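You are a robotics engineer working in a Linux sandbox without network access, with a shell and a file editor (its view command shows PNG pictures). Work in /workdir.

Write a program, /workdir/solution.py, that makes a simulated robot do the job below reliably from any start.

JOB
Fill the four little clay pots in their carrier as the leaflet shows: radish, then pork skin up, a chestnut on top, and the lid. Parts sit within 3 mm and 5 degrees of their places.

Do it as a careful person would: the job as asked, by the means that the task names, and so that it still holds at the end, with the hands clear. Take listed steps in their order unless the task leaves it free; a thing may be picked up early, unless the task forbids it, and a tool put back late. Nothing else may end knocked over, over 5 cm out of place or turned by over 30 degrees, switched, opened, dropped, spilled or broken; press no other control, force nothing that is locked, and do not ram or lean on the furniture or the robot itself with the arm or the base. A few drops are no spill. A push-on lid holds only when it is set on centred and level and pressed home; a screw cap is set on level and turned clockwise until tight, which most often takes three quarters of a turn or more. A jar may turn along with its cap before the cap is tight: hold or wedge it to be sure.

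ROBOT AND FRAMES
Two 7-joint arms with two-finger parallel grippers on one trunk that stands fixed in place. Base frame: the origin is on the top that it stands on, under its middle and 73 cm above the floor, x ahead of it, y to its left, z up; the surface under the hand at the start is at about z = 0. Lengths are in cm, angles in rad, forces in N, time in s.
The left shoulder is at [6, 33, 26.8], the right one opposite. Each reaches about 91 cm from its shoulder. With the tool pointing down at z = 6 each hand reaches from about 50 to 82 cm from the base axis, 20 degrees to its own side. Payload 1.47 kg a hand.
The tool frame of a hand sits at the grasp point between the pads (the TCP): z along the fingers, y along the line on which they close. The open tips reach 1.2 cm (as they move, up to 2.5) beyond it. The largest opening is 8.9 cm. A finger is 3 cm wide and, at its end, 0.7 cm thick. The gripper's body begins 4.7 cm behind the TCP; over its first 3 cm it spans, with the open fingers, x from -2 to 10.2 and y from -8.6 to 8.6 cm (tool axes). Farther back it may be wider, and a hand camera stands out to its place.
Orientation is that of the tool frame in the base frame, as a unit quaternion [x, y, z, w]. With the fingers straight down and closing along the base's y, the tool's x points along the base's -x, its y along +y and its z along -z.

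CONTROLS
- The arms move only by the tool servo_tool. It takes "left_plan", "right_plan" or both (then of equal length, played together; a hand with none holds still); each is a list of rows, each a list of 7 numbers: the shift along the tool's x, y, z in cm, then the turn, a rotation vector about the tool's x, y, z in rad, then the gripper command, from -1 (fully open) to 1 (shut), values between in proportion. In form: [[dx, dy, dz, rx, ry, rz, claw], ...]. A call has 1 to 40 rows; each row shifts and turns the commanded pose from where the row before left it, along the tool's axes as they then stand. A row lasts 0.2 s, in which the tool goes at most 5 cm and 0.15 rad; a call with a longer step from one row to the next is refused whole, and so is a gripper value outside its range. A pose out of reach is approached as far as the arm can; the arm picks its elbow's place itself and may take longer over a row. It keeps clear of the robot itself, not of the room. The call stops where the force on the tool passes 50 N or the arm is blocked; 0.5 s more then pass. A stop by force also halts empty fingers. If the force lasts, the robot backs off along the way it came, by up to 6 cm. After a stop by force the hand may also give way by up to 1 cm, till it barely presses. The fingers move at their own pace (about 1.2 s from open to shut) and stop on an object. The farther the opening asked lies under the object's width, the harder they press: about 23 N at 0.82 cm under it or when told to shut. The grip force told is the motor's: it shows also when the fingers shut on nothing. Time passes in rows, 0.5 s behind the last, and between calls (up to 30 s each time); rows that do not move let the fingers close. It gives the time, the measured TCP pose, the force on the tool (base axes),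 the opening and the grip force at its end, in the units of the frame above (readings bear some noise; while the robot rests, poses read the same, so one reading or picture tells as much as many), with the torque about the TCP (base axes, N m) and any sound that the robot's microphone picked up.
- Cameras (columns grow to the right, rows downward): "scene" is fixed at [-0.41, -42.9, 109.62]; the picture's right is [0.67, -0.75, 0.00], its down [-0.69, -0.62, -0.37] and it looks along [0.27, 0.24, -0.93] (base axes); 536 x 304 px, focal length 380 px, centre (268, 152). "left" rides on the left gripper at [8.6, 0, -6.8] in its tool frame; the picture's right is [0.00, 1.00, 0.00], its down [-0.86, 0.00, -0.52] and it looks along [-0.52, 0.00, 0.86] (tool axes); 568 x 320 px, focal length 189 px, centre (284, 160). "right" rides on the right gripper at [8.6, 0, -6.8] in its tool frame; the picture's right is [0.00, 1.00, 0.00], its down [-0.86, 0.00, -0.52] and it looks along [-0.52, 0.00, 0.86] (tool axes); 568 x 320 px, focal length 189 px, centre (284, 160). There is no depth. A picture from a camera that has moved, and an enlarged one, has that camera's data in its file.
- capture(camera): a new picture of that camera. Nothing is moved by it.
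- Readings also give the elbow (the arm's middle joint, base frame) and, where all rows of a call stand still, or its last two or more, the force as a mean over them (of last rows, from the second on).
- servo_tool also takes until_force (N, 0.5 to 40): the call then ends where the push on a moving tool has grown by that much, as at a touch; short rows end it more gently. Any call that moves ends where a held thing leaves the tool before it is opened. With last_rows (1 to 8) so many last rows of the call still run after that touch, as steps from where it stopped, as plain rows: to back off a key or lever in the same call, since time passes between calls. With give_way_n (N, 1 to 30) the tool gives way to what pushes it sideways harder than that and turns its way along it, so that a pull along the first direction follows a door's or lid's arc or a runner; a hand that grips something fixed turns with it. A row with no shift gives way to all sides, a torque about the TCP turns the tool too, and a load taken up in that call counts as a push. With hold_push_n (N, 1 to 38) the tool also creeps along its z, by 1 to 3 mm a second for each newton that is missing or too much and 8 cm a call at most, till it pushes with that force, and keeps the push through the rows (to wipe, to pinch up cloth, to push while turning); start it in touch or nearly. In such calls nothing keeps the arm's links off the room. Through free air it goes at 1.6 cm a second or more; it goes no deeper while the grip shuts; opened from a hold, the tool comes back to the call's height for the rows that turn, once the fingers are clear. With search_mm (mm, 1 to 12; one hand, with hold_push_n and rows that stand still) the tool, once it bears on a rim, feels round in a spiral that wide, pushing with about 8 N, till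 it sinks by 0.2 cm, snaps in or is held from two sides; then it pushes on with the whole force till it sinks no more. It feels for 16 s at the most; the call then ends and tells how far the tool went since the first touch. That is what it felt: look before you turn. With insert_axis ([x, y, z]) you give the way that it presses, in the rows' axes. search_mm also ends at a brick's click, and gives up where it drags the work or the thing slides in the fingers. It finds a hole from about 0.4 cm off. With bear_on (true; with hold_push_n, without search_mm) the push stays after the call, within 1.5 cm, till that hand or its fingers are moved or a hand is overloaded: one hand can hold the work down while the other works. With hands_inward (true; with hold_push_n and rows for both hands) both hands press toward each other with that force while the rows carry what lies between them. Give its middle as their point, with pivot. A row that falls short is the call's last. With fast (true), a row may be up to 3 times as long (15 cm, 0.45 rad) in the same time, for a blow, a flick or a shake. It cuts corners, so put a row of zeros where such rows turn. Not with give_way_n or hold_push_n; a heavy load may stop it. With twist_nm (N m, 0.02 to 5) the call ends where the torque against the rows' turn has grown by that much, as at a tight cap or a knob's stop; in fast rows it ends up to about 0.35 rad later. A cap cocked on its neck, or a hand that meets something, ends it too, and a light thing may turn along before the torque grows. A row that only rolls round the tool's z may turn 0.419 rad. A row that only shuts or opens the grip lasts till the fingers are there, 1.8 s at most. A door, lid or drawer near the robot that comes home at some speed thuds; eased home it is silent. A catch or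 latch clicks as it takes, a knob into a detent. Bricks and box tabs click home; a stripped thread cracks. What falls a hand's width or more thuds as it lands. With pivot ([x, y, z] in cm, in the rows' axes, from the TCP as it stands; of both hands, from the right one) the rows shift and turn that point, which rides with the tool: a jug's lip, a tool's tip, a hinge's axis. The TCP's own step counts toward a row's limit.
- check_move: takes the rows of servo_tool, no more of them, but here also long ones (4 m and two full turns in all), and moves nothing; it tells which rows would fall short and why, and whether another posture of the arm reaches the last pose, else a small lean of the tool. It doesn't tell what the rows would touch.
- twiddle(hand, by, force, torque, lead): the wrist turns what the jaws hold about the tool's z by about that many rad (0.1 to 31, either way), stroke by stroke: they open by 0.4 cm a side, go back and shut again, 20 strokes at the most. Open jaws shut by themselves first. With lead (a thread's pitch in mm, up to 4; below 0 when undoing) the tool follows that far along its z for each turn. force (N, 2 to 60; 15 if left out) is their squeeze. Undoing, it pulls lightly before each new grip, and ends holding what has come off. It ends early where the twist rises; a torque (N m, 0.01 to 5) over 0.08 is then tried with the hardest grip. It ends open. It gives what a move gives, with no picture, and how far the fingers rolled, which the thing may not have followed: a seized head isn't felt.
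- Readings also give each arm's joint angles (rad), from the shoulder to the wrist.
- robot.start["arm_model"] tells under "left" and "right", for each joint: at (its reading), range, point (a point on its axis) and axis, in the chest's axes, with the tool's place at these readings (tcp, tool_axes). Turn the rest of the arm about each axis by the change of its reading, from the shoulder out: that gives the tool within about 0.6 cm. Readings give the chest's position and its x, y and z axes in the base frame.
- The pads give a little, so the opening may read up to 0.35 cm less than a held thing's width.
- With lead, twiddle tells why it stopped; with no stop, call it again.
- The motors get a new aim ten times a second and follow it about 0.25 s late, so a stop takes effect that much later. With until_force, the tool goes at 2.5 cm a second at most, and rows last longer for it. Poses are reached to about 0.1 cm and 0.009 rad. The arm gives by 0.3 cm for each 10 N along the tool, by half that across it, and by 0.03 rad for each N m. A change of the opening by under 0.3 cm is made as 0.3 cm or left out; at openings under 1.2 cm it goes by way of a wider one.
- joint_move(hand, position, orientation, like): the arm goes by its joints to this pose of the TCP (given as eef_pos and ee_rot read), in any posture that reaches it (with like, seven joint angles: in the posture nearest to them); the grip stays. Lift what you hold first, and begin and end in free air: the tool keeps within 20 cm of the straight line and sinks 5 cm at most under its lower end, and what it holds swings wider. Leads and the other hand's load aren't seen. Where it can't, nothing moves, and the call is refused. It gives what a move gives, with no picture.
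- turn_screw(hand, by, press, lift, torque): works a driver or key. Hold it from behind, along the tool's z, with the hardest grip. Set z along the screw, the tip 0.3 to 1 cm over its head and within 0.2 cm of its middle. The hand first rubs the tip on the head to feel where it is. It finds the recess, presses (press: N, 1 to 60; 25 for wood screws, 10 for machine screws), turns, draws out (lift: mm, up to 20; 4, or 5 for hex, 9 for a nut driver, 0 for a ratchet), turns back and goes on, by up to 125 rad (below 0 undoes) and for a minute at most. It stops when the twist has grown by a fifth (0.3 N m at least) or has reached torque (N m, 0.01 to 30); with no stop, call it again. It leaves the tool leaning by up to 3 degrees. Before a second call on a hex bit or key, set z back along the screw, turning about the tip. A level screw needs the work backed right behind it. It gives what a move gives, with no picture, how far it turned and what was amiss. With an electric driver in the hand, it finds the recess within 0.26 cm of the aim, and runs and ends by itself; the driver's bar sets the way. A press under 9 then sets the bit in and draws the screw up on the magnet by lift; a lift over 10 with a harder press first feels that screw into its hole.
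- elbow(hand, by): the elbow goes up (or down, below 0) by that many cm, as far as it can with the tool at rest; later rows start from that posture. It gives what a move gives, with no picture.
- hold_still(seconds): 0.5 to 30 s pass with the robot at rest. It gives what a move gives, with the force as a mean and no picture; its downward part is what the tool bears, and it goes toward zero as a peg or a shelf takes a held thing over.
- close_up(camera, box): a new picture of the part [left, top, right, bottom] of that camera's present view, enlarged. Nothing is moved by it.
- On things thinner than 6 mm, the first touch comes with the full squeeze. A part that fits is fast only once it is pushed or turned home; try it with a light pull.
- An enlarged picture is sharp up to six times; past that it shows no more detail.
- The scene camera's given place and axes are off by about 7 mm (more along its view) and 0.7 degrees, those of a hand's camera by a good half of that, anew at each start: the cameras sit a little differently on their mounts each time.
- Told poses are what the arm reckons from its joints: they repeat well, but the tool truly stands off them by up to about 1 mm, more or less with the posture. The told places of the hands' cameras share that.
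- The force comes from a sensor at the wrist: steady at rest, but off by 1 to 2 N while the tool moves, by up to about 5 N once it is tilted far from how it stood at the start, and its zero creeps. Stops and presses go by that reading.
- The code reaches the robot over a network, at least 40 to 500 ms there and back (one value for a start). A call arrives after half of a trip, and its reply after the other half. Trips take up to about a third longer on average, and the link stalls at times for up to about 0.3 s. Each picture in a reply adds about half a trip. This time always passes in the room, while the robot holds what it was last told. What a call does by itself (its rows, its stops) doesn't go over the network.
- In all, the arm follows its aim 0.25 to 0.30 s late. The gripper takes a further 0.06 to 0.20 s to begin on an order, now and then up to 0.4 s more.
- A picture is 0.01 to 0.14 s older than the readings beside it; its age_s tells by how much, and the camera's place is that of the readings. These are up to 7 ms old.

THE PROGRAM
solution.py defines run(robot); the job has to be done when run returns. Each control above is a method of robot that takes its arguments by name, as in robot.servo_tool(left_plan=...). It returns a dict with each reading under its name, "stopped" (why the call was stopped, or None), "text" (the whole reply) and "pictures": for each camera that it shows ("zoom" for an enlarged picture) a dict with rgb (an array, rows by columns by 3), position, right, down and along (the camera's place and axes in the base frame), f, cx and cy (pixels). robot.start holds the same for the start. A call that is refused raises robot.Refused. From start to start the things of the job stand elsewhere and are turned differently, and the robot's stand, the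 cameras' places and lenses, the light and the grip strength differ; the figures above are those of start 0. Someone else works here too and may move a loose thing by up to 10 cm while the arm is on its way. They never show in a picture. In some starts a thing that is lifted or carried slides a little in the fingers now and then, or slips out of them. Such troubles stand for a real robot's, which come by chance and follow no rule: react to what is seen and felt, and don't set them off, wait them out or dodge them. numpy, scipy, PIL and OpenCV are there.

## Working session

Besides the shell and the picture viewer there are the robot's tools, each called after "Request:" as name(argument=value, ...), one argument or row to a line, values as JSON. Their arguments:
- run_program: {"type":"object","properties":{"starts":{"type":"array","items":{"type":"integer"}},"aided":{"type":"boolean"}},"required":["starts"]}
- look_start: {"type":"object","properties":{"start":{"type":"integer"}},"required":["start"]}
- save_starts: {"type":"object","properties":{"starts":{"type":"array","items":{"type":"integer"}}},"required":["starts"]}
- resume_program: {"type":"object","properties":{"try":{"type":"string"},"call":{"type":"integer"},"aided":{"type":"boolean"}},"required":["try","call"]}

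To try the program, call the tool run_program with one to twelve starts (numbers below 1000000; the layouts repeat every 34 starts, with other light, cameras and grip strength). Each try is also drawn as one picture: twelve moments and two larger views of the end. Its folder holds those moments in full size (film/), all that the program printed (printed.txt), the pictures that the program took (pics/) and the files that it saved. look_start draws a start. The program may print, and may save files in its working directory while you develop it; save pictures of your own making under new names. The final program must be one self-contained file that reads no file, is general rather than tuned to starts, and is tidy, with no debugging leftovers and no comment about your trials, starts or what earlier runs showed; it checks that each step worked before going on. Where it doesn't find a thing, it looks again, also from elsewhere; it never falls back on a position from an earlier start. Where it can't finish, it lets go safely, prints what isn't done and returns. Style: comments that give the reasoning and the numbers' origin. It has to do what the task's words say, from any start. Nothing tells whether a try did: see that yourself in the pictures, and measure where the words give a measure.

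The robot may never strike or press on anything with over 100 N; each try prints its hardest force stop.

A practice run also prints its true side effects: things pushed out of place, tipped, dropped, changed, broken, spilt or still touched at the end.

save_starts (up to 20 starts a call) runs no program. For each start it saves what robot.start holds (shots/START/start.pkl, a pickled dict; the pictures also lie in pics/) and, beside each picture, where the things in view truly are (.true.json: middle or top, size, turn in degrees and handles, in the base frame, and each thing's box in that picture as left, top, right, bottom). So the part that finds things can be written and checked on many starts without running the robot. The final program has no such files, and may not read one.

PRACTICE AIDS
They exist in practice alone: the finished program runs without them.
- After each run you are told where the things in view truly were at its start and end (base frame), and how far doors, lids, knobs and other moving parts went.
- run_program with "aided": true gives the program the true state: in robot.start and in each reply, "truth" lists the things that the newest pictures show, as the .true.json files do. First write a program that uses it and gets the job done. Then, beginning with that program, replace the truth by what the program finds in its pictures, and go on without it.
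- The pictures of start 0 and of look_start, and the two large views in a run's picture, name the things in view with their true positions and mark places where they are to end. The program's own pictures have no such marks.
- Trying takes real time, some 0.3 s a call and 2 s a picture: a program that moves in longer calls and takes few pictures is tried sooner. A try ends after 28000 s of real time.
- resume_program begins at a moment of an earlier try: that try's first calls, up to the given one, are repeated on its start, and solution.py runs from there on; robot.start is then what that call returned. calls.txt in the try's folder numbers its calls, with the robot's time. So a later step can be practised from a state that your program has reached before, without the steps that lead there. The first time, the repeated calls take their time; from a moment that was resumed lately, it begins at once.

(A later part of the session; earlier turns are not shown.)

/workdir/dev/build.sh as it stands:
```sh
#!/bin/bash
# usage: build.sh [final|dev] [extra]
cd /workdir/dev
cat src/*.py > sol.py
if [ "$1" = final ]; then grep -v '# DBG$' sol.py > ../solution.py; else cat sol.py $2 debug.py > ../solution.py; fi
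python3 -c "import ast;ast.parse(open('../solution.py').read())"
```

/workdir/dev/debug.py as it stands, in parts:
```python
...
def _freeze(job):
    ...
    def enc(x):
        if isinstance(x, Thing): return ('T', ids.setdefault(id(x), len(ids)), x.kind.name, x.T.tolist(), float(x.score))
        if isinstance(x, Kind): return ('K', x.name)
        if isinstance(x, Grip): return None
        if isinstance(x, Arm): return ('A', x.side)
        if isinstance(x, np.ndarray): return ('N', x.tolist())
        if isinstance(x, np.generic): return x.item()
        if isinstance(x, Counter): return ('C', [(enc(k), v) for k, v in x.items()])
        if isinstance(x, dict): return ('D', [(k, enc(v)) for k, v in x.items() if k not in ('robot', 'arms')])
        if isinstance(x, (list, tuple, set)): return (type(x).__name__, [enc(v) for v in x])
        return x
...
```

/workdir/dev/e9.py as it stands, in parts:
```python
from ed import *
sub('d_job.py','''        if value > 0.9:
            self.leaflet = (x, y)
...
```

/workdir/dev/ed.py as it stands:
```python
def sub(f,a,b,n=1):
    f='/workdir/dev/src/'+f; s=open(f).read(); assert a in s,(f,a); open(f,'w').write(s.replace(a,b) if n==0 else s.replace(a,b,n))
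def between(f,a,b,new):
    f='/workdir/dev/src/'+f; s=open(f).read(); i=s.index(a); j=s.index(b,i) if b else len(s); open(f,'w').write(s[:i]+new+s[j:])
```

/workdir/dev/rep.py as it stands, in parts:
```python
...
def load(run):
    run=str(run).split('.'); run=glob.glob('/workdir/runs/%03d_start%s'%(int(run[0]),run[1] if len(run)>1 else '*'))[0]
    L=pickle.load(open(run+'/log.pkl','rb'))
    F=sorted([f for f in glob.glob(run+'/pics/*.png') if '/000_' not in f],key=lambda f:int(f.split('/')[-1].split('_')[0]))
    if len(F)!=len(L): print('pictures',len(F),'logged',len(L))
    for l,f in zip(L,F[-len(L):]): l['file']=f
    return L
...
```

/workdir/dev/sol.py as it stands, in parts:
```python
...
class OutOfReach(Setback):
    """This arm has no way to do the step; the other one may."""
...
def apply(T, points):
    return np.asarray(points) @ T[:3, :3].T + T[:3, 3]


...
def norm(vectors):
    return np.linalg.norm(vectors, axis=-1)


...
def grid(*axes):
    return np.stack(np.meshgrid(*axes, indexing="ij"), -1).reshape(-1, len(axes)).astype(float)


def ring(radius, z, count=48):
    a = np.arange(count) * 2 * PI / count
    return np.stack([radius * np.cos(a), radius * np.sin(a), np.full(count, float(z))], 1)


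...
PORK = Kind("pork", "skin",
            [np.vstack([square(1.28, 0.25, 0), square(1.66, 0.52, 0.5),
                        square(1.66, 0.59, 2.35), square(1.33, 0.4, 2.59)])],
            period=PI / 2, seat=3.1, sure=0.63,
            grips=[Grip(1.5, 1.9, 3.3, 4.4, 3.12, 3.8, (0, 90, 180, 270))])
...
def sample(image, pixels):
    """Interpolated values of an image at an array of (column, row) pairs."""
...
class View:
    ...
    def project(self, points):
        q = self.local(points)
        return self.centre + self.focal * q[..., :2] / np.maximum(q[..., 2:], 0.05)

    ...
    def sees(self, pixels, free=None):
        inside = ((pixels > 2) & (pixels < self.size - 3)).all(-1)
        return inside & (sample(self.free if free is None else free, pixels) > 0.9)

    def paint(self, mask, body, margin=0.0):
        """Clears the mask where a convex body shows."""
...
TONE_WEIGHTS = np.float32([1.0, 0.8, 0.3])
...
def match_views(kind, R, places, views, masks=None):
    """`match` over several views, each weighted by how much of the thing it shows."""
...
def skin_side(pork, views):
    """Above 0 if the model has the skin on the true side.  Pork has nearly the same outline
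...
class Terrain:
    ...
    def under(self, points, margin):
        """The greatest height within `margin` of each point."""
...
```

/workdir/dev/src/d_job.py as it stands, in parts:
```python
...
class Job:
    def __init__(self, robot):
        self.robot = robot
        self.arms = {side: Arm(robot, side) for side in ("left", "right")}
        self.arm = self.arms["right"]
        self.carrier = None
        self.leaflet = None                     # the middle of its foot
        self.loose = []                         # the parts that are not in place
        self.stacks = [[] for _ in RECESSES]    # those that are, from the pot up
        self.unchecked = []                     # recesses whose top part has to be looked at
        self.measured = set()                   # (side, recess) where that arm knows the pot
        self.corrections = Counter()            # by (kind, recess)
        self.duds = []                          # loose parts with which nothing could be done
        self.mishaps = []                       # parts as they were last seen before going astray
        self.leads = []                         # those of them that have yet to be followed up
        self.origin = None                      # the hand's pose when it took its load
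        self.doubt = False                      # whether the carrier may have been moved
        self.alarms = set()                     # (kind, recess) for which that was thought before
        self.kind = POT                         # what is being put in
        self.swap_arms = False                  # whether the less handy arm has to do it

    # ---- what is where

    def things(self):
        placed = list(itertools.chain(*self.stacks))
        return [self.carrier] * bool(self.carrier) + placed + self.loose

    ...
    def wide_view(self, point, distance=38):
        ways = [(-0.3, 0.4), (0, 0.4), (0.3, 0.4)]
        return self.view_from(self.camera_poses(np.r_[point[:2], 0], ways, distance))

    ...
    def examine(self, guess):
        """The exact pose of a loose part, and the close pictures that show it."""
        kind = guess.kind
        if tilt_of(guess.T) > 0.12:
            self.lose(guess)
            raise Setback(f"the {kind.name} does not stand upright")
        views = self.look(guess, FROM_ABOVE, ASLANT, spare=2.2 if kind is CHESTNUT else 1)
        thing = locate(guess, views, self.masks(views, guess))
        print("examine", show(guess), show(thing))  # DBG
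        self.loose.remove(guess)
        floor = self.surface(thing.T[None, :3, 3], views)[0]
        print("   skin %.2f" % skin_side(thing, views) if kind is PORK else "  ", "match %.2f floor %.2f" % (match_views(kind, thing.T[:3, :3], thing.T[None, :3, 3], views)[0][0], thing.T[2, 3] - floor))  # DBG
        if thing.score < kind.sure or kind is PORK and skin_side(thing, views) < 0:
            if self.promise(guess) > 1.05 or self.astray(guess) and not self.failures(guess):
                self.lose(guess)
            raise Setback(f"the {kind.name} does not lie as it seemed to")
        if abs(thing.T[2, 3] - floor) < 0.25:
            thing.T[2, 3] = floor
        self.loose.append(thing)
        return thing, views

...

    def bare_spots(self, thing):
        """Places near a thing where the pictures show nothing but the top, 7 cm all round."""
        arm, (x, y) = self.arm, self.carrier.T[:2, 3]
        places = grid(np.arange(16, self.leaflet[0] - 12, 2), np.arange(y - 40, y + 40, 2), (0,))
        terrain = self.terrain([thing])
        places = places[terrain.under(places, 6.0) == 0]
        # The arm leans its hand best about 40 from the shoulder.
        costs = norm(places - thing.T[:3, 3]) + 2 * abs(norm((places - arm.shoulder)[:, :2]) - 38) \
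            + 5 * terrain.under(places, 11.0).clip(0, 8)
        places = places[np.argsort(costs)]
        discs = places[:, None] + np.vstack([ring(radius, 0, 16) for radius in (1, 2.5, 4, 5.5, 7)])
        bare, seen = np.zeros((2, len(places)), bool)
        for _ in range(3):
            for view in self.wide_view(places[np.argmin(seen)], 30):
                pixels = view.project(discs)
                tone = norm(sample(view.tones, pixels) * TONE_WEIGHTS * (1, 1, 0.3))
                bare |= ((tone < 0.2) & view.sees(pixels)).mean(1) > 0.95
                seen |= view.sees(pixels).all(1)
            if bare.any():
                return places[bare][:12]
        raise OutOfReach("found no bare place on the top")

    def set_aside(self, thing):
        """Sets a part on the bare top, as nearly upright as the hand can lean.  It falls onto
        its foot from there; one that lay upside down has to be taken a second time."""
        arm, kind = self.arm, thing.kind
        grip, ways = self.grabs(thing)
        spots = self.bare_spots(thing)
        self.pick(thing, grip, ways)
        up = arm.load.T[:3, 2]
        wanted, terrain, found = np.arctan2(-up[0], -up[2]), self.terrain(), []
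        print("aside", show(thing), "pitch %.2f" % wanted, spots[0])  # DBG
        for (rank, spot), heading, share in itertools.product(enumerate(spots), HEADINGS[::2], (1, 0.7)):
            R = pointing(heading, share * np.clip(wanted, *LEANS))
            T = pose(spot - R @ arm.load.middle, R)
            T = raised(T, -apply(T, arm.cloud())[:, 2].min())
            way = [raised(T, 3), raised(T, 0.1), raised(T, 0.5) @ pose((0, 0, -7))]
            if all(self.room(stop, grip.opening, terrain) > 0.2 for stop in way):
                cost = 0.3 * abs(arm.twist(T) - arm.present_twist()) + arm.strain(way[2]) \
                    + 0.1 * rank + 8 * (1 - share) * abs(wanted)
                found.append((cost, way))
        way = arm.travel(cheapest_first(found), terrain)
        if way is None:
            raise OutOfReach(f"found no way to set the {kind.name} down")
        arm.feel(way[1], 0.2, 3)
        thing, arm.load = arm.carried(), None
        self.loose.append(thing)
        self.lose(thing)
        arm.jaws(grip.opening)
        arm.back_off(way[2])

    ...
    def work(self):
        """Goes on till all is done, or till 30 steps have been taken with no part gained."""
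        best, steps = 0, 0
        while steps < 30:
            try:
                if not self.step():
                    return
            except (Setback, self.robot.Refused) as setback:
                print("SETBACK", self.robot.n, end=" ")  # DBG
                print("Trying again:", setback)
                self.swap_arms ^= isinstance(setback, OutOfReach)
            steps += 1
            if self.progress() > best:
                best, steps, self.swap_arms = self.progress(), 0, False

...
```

```bash
cd /workdir/dev; cat > e10.py <<'EOF'
from ed import *
between('d_job.py','    def bare_spots(self, thing):','    def set_aside','''    def bare_spots(self, thing):
        """Places near a thing where the pictures show nothing else than the top, 2.5 all round it.
        They lie within 28 of the carrier's line, so that the hand stays off other people's things."""
        arm, y, radius = self.arm, self.carrier.T[1, 3], thing.kind.radius + 2.5
        places = grid(np.arange(14, self.leaflet[0] - 12), np.arange(y - 28, y + 28), (0,))
        terrain = self.terrain([thing])
        places = places[terrain.under(places, radius) == 0]
        # The arm leans its hand best about 38 from the shoulder, and needs room for it.
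        costs = norm(places - thing.T[:3, 3]) + 2 * abs(norm((places - arm.shoulder)[:, :2]) - 38) \\
            + 3 * sum(terrain.under(places, margin).clip(0, 8) for margin in (7.0, 11.0))
        places = places[np.argsort(costs)]
        discs = places[:, None] + np.vstack([ring(k * radius / 5, 0, 16) for k in range(1, 6)])
        bare, seen = np.zeros((2, len(places)), bool)
        for _ in range(3 if len(places) else 0):
            for view in self.wide_view(places[np.argmin(seen)], 30):
                others = np.ones_like(view.free)
                view.paint(others, apply(thing.T, thing.kind.points), 0.4)
                pixels = view.project(discs)
                tone = norm(sample(view.tones, pixels) * TONE_WEIGHTS * (1, 1, 0.3))
                bare |= ((tone * sample(others, pixels) < 0.2) & view.sees(pixels)).mean(1) > 0.95
                seen |= view.sees(pixels).all(1)
            if bare.any():
                return places[bare][::3][:12]
        raise OutOfReach("found no bare place on the top")

''')
sub('d_job.py','''        print("   skin %.2f" % skin_side(thing, views) if kind is PORK else "  ", "match %.2f floor %.2f" % (match_views(kind, thing.T[:3, :3], thing.T[None, :3, 3], views)[0][0], thing.T[2, 3] - floor))  # DBG
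        if thing.score < kind.sure or kind is PORK and skin_side(thing, views) < 0:
''','''        colour = match_views(kind, thing.T[:3, :3], thing.T[None, :3, 3], views)[0][0]
        print("   skin %.2f" % skin_side(thing, views) if kind is PORK else "  ", "match %.2f floor %.2f" % (colour, thing.T[2, 3] - floor))  # DBG
        # A flat look-alike fits only by sinking into the top.
        genuine = thing.score > kind.sure and colour > 0.55 and thing.T[2, 3] > -0.22
        if not genuine or kind is PORK and skin_side(thing, views) < 0:
''')
sub('d_job.py','''            except (Setback, self.robot.Refused) as setback:
                print("SETBACK", self.robot.n, end=" ")  # DBG
''','''            except self.setbacks as setback:
                print("SETBACK", self.robot.n, end=" ")  # DBG
                __import__("traceback").print_exc(file=__import__("sys").stdout) if not isinstance(setback, Setback) else 0  # DBG
''')
sub('d_job.py','''            except (Setback, self.robot.Refused) as setback:
                print("Held up:", setback)
''','''            except self.setbacks as setback:
                print("Held up:", setback)
''')
sub('d_job.py','''        self.swap_arms = False                  # whether the less handy arm has to do it
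''','''        self.swap_arms = False                  # whether the less handy arm has to do it
        # A picture that shows nothing of use can leave a fit without data: that is a setback too.
        self.setbacks = Setback, robot.Refused, ValueError, cv2.error
''')
EOF
PYTHONPATH=. python3 e10.py; ./build.sh dev
```

```text
(no output)
```

Request:
run_program(
  starts=[60,61,63,64,67,39,37,43],
  aided=true,
)

```text
start 60: the program ran to its end; ended at 9 s after 5 calls; force stops 0; side effects: none; picture: runs/039_start60/film.png
truly, at the start (base frame, cm): bamboo carrier middle [24.2, -19.2, 1.0], turned -87.0 degrees; little clay pot middle [15.3, -1.5, 3.1], turned -10.0 degrees; radish round middle [43.0, 13.3, 1.3], turned -90.0 degrees; braised pork square middle [44.3, -19.6, 1.8], turned -86.0 degrees; glazed chestnut middle [29.9, -57.6, 1.4], turned -87.0 degrees; little clay lid middle [17.6, -36.8, 1.9], turned -103.0 degrees; little clay pot middle [10.3, 10.9, 3.1], turned 77.0 degrees; radish round middle [43.0, 6.1, 1.3], turned -90.0 degrees; braised pork square middle [44.3, -26.2, 1.8], turned -96.0 degrees; glazed chestnut middle [35.8, -57.3, 1.4], turned -37.0 degrees; little clay lid middle [17.5, -50.4, 1.9], turned -20.0 degrees; little clay pot middle [31.5, 0.7, 3.1], turned 0.0 degrees; radish round middle [43.0, -1.1, 1.3], turned -90.0 degrees; braised pork square middle [44.3, -32.8, 1.8], turned -88.0 degrees; glazed chestnut middle [41.8, -56.8, 1.4], turned 13.0 degrees; little clay lid middle [17.6, -68.5, 1.9], turned 147.0 degrees
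truly, at the end (base frame, cm): bamboo carrier middle [24.2, -19.2, 1.0], turned -87.0 degrees; little clay pot middle [15.3, -1.5, 3.1], turned -10.0 degrees; radish round middle [43.0, 13.3, 1.3], turned -90.0 degrees; braised pork square middle [44.3, -19.6, 1.8], turned -86.0 degrees; glazed chestnut middle [29.9, -57.6, 1.4], turned -87.0 degrees; little clay lid middle [17.6, -36.8, 1.9], turned -103.0 degrees; little clay pot middle [10.3, 10.9, 3.1], turned 77.0 degrees; radish round middle [43.0, 6.1, 1.3], turned -90.0 degrees; braised pork square middle [44.3, -26.2, 1.8], turned -96.0 degrees; glazed chestnut middle [35.8, -57.3, 1.4], turned -37.0 degrees; little clay lid middle [17.5, -50.4, 1.9], turned -20.0 degrees; little clay pot middle [31.5, 0.7, 3.1], turned 0.0 degrees; radish round middle [43.0, -1.1, 1.3], turned -90.0 degrees; braised pork square middle [44.3, -32.8, 1.8], turned -88.0 degrees; glazed chestnut middle [41.8, -56.8, 1.4], turned 13.0 degrees; little clay lid middle [17.6, -68.5, 1.9], turned 147.0 degrees
_pickle.PicklingError: Can't pickle <class '<run_path>.Setback'>: import of module '<run_path>' failed | real 5 s

start 61: the program ran to its end; ended at 15 s after 6 calls; force stops 0; side effects: none; picture: runs/039_start61/film.png
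truly, at the start (base frame, cm): bamboo carrier middle [25.6, -4.2, 1.0], turned -91.0 degrees; little clay pot middle [13.5, 12.6, 3.1], turned -6.0 degrees; radish round middle [43.0, 28.3, 1.3], turned -90.0 degrees; braised pork square middle [44.3, -4.6, 1.8], turned -86.0 degrees; glazed chestnut middle [20.9, -44.6, 1.4], turned -90.0 degrees; little clay lid middle [10.8, -22.2, 1.9], turned -75.0 degrees; radish round middle [43.0, 21.1, 1.3], turned -90.0 degrees; braised pork square middle [44.3, -11.2, 1.8], turned -96.0 degrees; glazed chestnut middle [26.9, -44.7, 1.4], turned -40.0 degrees; little clay lid middle [3.0, -44.3, 1.9], turned 155.0 degrees; little clay pot middle [29.5, 13.3, 3.1], turned -5.0 degrees; radish round middle [43.0, 13.9, 1.3], turned -90.0 degrees; braised pork square middle [44.3, -17.8, 1.8], turned -88.0 degrees; glazed chestnut middle [32.9, -44.6, 1.4], turned 10.0 degrees; little clay lid middle [33.0, -32.2, 1.9], turned -104.0 degrees; little clay pot middle [31.8, 27.1, 3.1], turned -2.0 degrees
truly, at the end (base frame, cm): bamboo carrier middle [25.6, -4.2, 1.0], turned -91.0 degrees; little clay pot middle [13.5, 12.6, 3.1], turned -6.0 degrees; radish round middle [43.0, 28.3, 1.3], turned -90.0 degrees; braised pork square middle [44.3, -4.6, 1.8], turned -86.0 degrees; glazed chestnut middle [20.9, -44.6, 1.4], turned -90.0 degrees; little clay lid middle [10.8, -22.2, 1.9], turned -75.0 degrees; radish round middle [43.0, 21.1, 1.3], turned -90.0 degrees; braised pork square middle [44.3, -11.2, 1.8], turned -96.0 degrees; glazed chestnut middle [26.9, -44.7, 1.4], turned -40.0 degrees; little clay lid middle [3.0, -44.3, 1.9], turned 155.0 degrees; little clay pot middle [29.5, 13.3, 3.1], turned -5.0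 degrees; radish round middle [43.0, 13.9, 1.3], turned -90.0 degrees; braised pork square middle [44.3, -17.8, 1.8], turned -88.0 degrees; glazed chestnut middle [32.9, -44.6, 1.4], turned 10.0 degrees; little clay lid middle [33.0, -32.2, 1.9], turned -104.0 degrees; little clay pot middle [31.8, 27.1, 3.1], turned -2.0 degrees
_pickle.PicklingError: Can't pickle <class '<run_path>.Setback'>: import of module '<run_path>' failed | real 9 s

start 63: the program ran to its end; ended at 7 s after 5 calls; force stops 0; side effects: none; picture: runs/039_start63/film.png
truly, at the start (base frame, cm): bamboo carrier middle [26.2, -19.6, 1.0], turned -85.0 degrees; little clay pot middle [18.9, 0.9, 3.1], turned 16.0 degrees; radish round middle [43.0, 13.3, 1.3], turned -90.0 degrees; braised pork square middle [42.8, -17.4, 1.8], turned -86.0 degrees; glazed chestnut middle [27.4, -59.4, 1.4], turned -93.0 degrees; little clay lid middle [19.8, -39.1, 1.9], turned -88.0 degrees; little clay pot middle [15.5, 13.5, 3.1], turned -103.0 degrees; radish round middle [43.0, 6.1, 1.3], turned -90.0 degrees; braised pork square middle [42.8, -24.0, 1.8], turned -96.0 degrees; glazed chestnut middle [33.3, -59.8, 1.4], turned -43.0 degrees; little clay lid middle [16.3, -52.5, 1.9], turned -67.0 degrees; little clay pot middle [32.3, -1.3, 3.1], turned 0.0 degrees; radish round middle [43.0, -1.1, 1.3], turned -90.0 degrees; braised pork square middle [42.8, -30.6, 1.8], turned -88.0 degrees; glazed chestnut middle [39.3, -60.0, 1.4], turned 7.0 degrees; little clay lid middle [33.1, -39.4, 1.9], turned -91.0 degrees
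truly, at the end (base frame, cm): bamboo carrier middle [26.2, -19.6, 1.0], turned -85.0 degrees; little clay pot middle [18.9, 0.9, 3.1], turned 16.0 degrees; radish round middle [43.0, 13.3, 1.3], turned -90.0 degrees; braised pork square middle [42.8, -17.4, 1.8], turned -86.0 degrees; glazed chestnut middle [27.4, -59.4, 1.4], turned -93.0 degrees; little clay lid middle [19.8, -39.1, 1.9], turned -88.0 degrees; little clay pot middle [15.5, 13.5, 3.1], turned -103.0 degrees; radish round middle [43.0, 6.1, 1.3], turned -90.0 degrees; braised pork square middle [42.8, -24.0, 1.8], turned -96.0 degrees; glazed chestnut middle [33.3, -59.8, 1.4], turned -43.0 degrees; little clay lid middle [16.3, -52.5, 1.9], turned -67.0 degrees; little clay pot middle [32.3, -1.3, 3.1], turned 0.0 degrees; radish round middle [43.0, -1.1, 1.3], turned -90.0 degrees; braised pork square middle [42.8, -30.6, 1.8], turned -88.0 degrees; glazed chestnut middle [39.3, -60.0, 1.4], turned 7.0 degrees; little clay lid middle [33.1, -39.4, 1.9], turned -91.0 degrees
_pickle.PicklingError: Can't pickle <class '<run_path>.Setback'>: import of module '<run_path>' failed | real 5 s

start 64: the program ran to its end; ended at 14 s after 6 calls; force stops 0; side effects: none; picture: runs/039_start64/film.png
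truly, at the start (base frame, cm): bamboo carrier middle [28.5, -4.4, 1.0], turned -94.0 degrees; little clay pot middle [23.8, 14.1, 3.1], turned -20.0 degrees; radish round middle [48.0, 28.3, 1.3], turned -90.0 degrees; braised pork square middle [48.4, -5.7, 1.8], turned -89.0 degrees; glazed chestnut middle [20.3, -51.0, 1.4], turned -76.0 degrees; little clay lid middle [23.2, -30.6, 1.9], turned -59.0 degrees; little clay pot middle [23.3, 28.3, 3.1], turned -110.0 degrees; radish round middle [48.0, 21.1, 1.3], turned -90.0 degrees; braised pork square middle [48.1, -12.3, 1.8], turned -99.0 degrees; glazed chestnut middle [26.1, -49.6, 1.4], turned -26.0 degrees; little clay lid middle [57.7, -40.2, 1.9], turned -83.0 degrees; little clay pot middle [36.9, 13.3, 3.1], turned 0.0 degrees; radish round middle [48.0, 13.9, 1.3], turned -90.0 degrees; braised pork square middle [47.8, -18.9, 1.8], turned -91.0 degrees; glazed chestnut middle [31.9, -48.1, 1.4], turned 24.0 degrees; little clay lid middle [35.7, -22.2, 1.9], turned -86.0 degrees
truly, at the end (base frame, cm): bamboo carrier middle [28.5, -4.4, 1.0], turned -94.0 degrees; radish round middle [48.0, 28.3, 1.3], turned -90.0 degrees; braised pork square middle [48.4, -5.7, 1.8], turned -89.0 degrees; little clay pot middle [23.3, 28.3, 3.1], turned -110.0 degrees; radish round middle [48.0, 21.1, 1.3], turned -90.0 degrees; braised pork square middle [48.1, -12.3, 1.8], turned -99.0 degrees; glazed chestnut middle [26.1, -49.6, 1.4], turned -26.0 degrees; little clay lid middle [57.7, -40.2, 1.9], turned -83.0 degrees; little clay pot middle [36.9, 13.3, 3.1], turned 0.0 degrees; radish round middle [48.0, 13.9, 1.3], turned -90.0 degrees; braised pork square middle [47.8, -18.9, 1.8], turned -91.0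 degrees; glazed chestnut middle [31.9, -48.1, 1.4], turned 24.0 degrees; little clay lid middle [35.7, -22.2, 1.9], turned -86.0 degrees; little clay pot middle [36.8, 27.1, 3.1], turned 106.0 degrees; radish round middle [48.0, 6.7, 1.3], turned -90.0 degrees; braised pork square middle [47.5, -25.5, 1.8], turned -96.0 degrees
_pickle.PicklingError: Can't pickle <class '<run_path>.Setback'>: import of module '<run_path>' failed | real 9 s

start 67: the program ran to its end; ended at 11 s after 6 calls; force stops 0; side effects: none; picture: runs/039_start67/film.png
truly, at the start (base frame, cm): bamboo carrier middle [30.4, -9.4, 1.0], turned -85.0 degrees; little clay pot middle [25.3, 8.5, 3.1], turned -10.0 degrees; radish round middle [48.0, 23.3, 1.3], turned -90.0 degrees; braised pork square middle [47.9, -9.9, 1.8], turned -88.0 degrees; glazed chestnut middle [32.0, -55.8, 1.4], turned -69.0 degrees; little clay lid middle [18.8, -26.9, 1.9], turned -96.0 degrees; radish round middle [48.0, 16.1, 1.3], turned -90.0 degrees; braised pork square middle [47.6, -16.5, 1.8], turned -98.0 degrees; glazed chestnut middle [37.5, -53.7, 1.4], turned -19.0 degrees; little clay lid middle [18.3, -40.0, 1.9], turned -153.0 degrees; little clay pot middle [37.2, 10.0, 3.1], turned -1.0 degrees; radish round middle [48.0, 8.9, 1.3], turned -90.0 degrees; braised pork square middle [47.4, -23.1, 1.8], turned -90.0 degrees; glazed chestnut middle [43.0, -51.5, 1.4], turned 31.0 degrees; little clay lid middle [35.2, -29.1, 1.9], turned -88.0 degrees; little clay pot middle [33.4, 25.1, 3.1], turned 155.0 degrees
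truly, at the end (base frame, cm): bamboo carrier middle [30.4, -9.4, 1.0], turned -85.0 degrees; little clay pot middle [25.3, 8.5, 3.1], turned -10.0 degrees; radish round middle [48.0, 23.3, 1.3], turned -90.0 degrees; braised pork square middle [47.9, -9.9, 1.8], turned -88.0 degrees; glazed chestnut middle [32.0, -55.8, 1.4], turned -69.0 degrees; little clay lid middle [18.8, -26.9, 1.9], turned -96.0 degrees; radish round middle [48.0, 16.1, 1.3], turned -90.0 degrees; braised pork square middle [47.6, -16.5, 1.8], turned -98.0 degrees; glazed chestnut middle [37.5, -53.7, 1.4], turned -19.0 degrees; little clay lid middle [18.3, -40.0, 1.9], turned -153.0 degrees; little clay pot middle [37.2, 10.0, 3.1], turned -1.0 degrees; radish round middle [48.0, 8.9, 1.3], turned -90.0 degrees; braised pork square middle [47.4, -23.1, 1.8], turned -90.0 degrees; glazed chestnut middle [43.0, -51.5, 1.4], turned 31.0 degrees; little clay lid middle [35.2, -29.1, 1.9], turned -88.0 degrees; little clay pot middle [33.4, 25.1, 3.1], turned 155.0 degrees
_pickle.PicklingError: Can't pickle <class '<run_path>.Setback'>: import of module '<run_path>' failed | real 7 s

start 39: the program ran to its end; ended at 7 s after 5 calls; force stops 0; side effects: none; picture: runs/039_start39/film.png
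truly, at the start (base frame, cm): bamboo carrier middle [23.8, -14.5, 1.0], turned -84.0 degrees; little clay pot middle [16.2, 6.3, 3.1], turned -14.0 degrees; radish round middle [43.0, 18.3, 1.3], turned -90.0 degrees; braised pork square middle [43.8, -16.1, 1.8], turned -87.0 degrees; glazed chestnut middle [20.4, -57.5, 1.4], turned -98.0 degrees; little clay lid middle [20.1, -33.9, 1.9], turned -76.0 degrees; radish round middle [43.0, 11.1, 1.3], turned -90.0 degrees; braised pork square middle [43.6, -22.7, 1.8], turned -97.0 degrees; glazed chestnut middle [26.3, -58.4, 1.4], turned -48.0 degrees; little clay lid middle [19.5, -47.4, 1.9], turned -94.0 degrees; little clay pot middle [31.1, 3.6, 3.1], turned 1.0 degrees; radish round middle [43.0, 3.9, 1.3], turned -90.0 degrees; braised pork square middle [43.4, -29.3, 1.8], turned -89.0 degrees; glazed chestnut middle [32.2, -59.1, 1.4], turned 2.0 degrees; little clay lid middle [33.8, -32.5, 1.9], turned -95.0 degrees; little clay pot middle [31.5, 17.1, 3.1], turned 41.0 degrees
truly, at the end (base frame, cm): bamboo carrier middle [23.8, -14.5, 1.0], turned -84.0 degrees; little clay pot middle [16.2, 6.3, 3.1], turned -14.0 degrees; radish round middle [43.0, 18.3, 1.3], turned -90.0 degrees; braised pork square middle [43.8, -16.1, 1.8], turned -87.0 degrees; glazed chestnut middle [20.4, -57.5, 1.4], turned -98.0 degrees; little clay lid middle [20.1, -33.9, 1.9], turned -76.0 degrees; radish round middle [43.0, 11.1, 1.3], turned -90.0 degrees; braised pork square middle [43.6, -22.7, 1.8], turned -97.0 degrees; glazed chestnut middle [26.3, -58.4, 1.4], turned -48.0 degrees; little clay lid middle [19.5, -47.4, 1.9], turned -94.0 degrees; little clay pot middle [31.1, 3.6, 3.1], turned 1.0 degrees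; radish round middle [43.0, 3.9, 1.3], turned -90.0 degrees; braised pork square middle [43.4, -29.3, 1.8], turned -89.0 degrees; glazed chestnut middle [32.2, -59.1, 1.4], turned 2.0 degrees; little clay lid middle [33.8, -32.5, 1.9], turned -95.0 degrees; little clay pot middle [31.5, 17.1, 3.1], turned 41.0 degrees
_pickle.PicklingError: Can't pickle <class '<run_path>.Setback'>: import of module '<run_path>' failed | real 5 s

start 37: the program ran to its end; ended at 8 s after 5 calls; force stops 0; side effects: none; picture: runs/039_start37/film.png
truly, at the start (base frame, cm): bamboo carrier middle [28.7, -21.0, 1.0], turned -86.0 degrees; little clay pot middle [23.3, -1.0, 3.1], turned 14.0 degrees; radish round middle [48.0, 13.3, 1.3], turned -90.0 degrees; braised pork square middle [48.3, -20.7, 1.8], turned -89.0 degrees; glazed chestnut middle [23.4, -62.6, 1.4], turned -91.0 degrees; little clay lid middle [31.3, -50.5, 1.9], turned 106.0 degrees; little clay pot middle [15.7, 14.3, 3.1], turned 75.0 degrees; radish round middle [48.0, 6.1, 1.3], turned -90.0 degrees; braised pork square middle [47.9, -27.3, 1.8], turned -99.0 degrees; glazed chestnut middle [29.3, -62.8, 1.4], turned -41.0 degrees; little clay lid middle [12.5, -46.9, 1.9], turned -69.0 degrees; little clay pot middle [36.2, -1.9, 3.1], turned -6.0 degrees; radish round middle [48.0, -1.1, 1.3], turned -90.0 degrees; braised pork square middle [47.5, -33.9, 1.8], turned -91.0 degrees; glazed chestnut middle [35.3, -62.8, 1.4], turned 9.0 degrees; little clay lid middle [33.3, -38.5, 1.9], turned -80.0 degrees
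truly, at the end (base frame, cm): bamboo carrier middle [28.7, -21.0, 1.0], turned -86.0 degrees; little clay pot middle [23.3, -1.0, 3.1], turned 14.0 degrees; radish round middle [48.0, 13.3, 1.3], turned -90.0 degrees; braised pork square middle [48.3, -20.7, 1.8], turned -89.0 degrees; glazed chestnut middle [23.4, -62.6, 1.4], turned -91.0 degrees; little clay lid middle [31.3, -50.5, 1.9], turned 106.0 degrees; little clay pot middle [15.7, 14.3, 3.1], turned 75.0 degrees; radish round middle [48.0, 6.1, 1.3], turned -90.0 degrees; braised pork square middle [47.9, -27.3, 1.8], turned -99.0 degrees; glazed chestnut middle [29.3, -62.8, 1.4], turned -41.0 degrees; little clay lid middle [12.5, -46.9, 1.9], turned -69.0 degrees; little clay pot middle [36.2, -1.9, 3.1], turned -6.0 degrees; radish round middle [48.0, -1.1, 1.3], turned -90.0 degrees; braised pork square middle [47.5, -33.9, 1.8], turned -91.0 degrees; glazed chestnut middle [35.3, -62.8, 1.4], turned 9.0 degrees; little clay lid middle [33.3, -38.5, 1.9], turned -80.0 degrees
_pickle.PicklingError: Can't pickle <class '<run_path>.Setback'>: import of module '<run_path>' failed | real 5 s

start 43: the program ran to its end; ended at 10 s after 5 calls; force stops 0; side effects: none; picture: runs/039_start43/film.png
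truly, at the start (base frame, cm): bamboo carrier middle [31.8, -11.7, 1.0], turned -90.0 degrees; radish round middle [48.0, 23.3, 1.3], turned -90.0 degrees; braised pork square middle [49.3, -9.6, 1.8], turned -86.0 degrees; glazed chestnut middle [28.1, -54.7, 1.4], turned -84.0 degrees; little clay lid middle [22.8, -29.5, 1.9], turned -89.0 degrees; radish round middle [48.0, 16.1, 1.3], turned -90.0 degrees; braised pork square middle [49.3, -16.2, 1.8], turned -96.0 degrees; glazed chestnut middle [34.0, -54.2, 1.4], turned -34.0 degrees; little clay lid middle [29.7, -40.4, 1.9], turned -69.0 degrees; little clay pot middle [31.1, 5.9, 3.1], turned -1.0 degrees; radish round middle [48.0, 8.9, 1.3], turned -90.0 degrees; braised pork square middle [49.3, -22.8, 1.8], turned -88.0 degrees; glazed chestnut middle [40.0, -53.5, 1.4], turned 16.0 degrees; little clay lid middle [38.3, -28.4, 1.9], turned -84.0 degrees; little clay pot middle [31.4, 16.0, 3.1], turned 3.0 degrees; radish round middle [48.0, 1.7, 1.3], turned -90.0 degrees
truly, at the end (base frame, cm): bamboo carrier middle [31.8, -11.7, 1.0], turned -90.0 degrees; radish round middle [48.0, 23.3, 1.3], turned -90.0 degrees; braised pork square middle [49.3, -9.6, 1.8], turned -86.0 degrees; glazed chestnut middle [28.1, -54.7, 1.4], turned -84.0 degrees; little clay lid middle [22.8, -29.5, 1.9], turned -89.0 degrees; radish round middle [48.0, 16.1, 1.3], turned -90.0 degrees; braised pork square middle [49.3, -16.2, 1.8], turned -96.0 degrees; glazed chestnut middle [34.0, -54.2, 1.4], turned -34.0 degrees; little clay lid middle [29.7, -40.4, 1.9], turned -69.0 degrees; little clay pot middle [31.1, 5.9, 3.1], turned -1.0 degrees; radish round middle [48.0, 8.9, 1.3], turned -90.0 degrees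; braised pork square middle [49.3, -22.8, 1.8], turned -88.0 degrees; glazed chestnut middle [40.0, -53.5, 1.4], turned 16.0 degrees; little clay lid middle [38.3, -28.4, 1.9], turned -84.0 degrees; little clay pot middle [31.4, 16.0, 3.1], turned 3.0 degrees; radish round middle [48.0, 1.7, 1.3], turned -90.0 degrees
_pickle.PicklingError: Can't pickle <class '<run_path>.Setback'>: import of module '<run_path>' failed | real 6 s
```

```bash
cd /workdir/dev; sed -i "s/if k not in ('robot', 'arms')/if k not in ('robot', 'arms', 'setbacks')/" debug.py; ./build.sh dev; cat > smoke.py <<'EOF'
import pickle,runpy
g=runpy.run_path('/workdir/solution.py')
class R:
    class Refused(Exception): pass
    start=pickle.load(open('/workdir/shots/0/start.pkl','rb'))
j=g['Job'](R()); pickle.dumps(g['_freeze'](j)) if '_freeze' in g else 0; print('ok')
EOF
python3 smoke.py; python3 -m pyflakes sol.py 2>&1 | head
```

```text
ok
python3.13: No module named pyflakes
```

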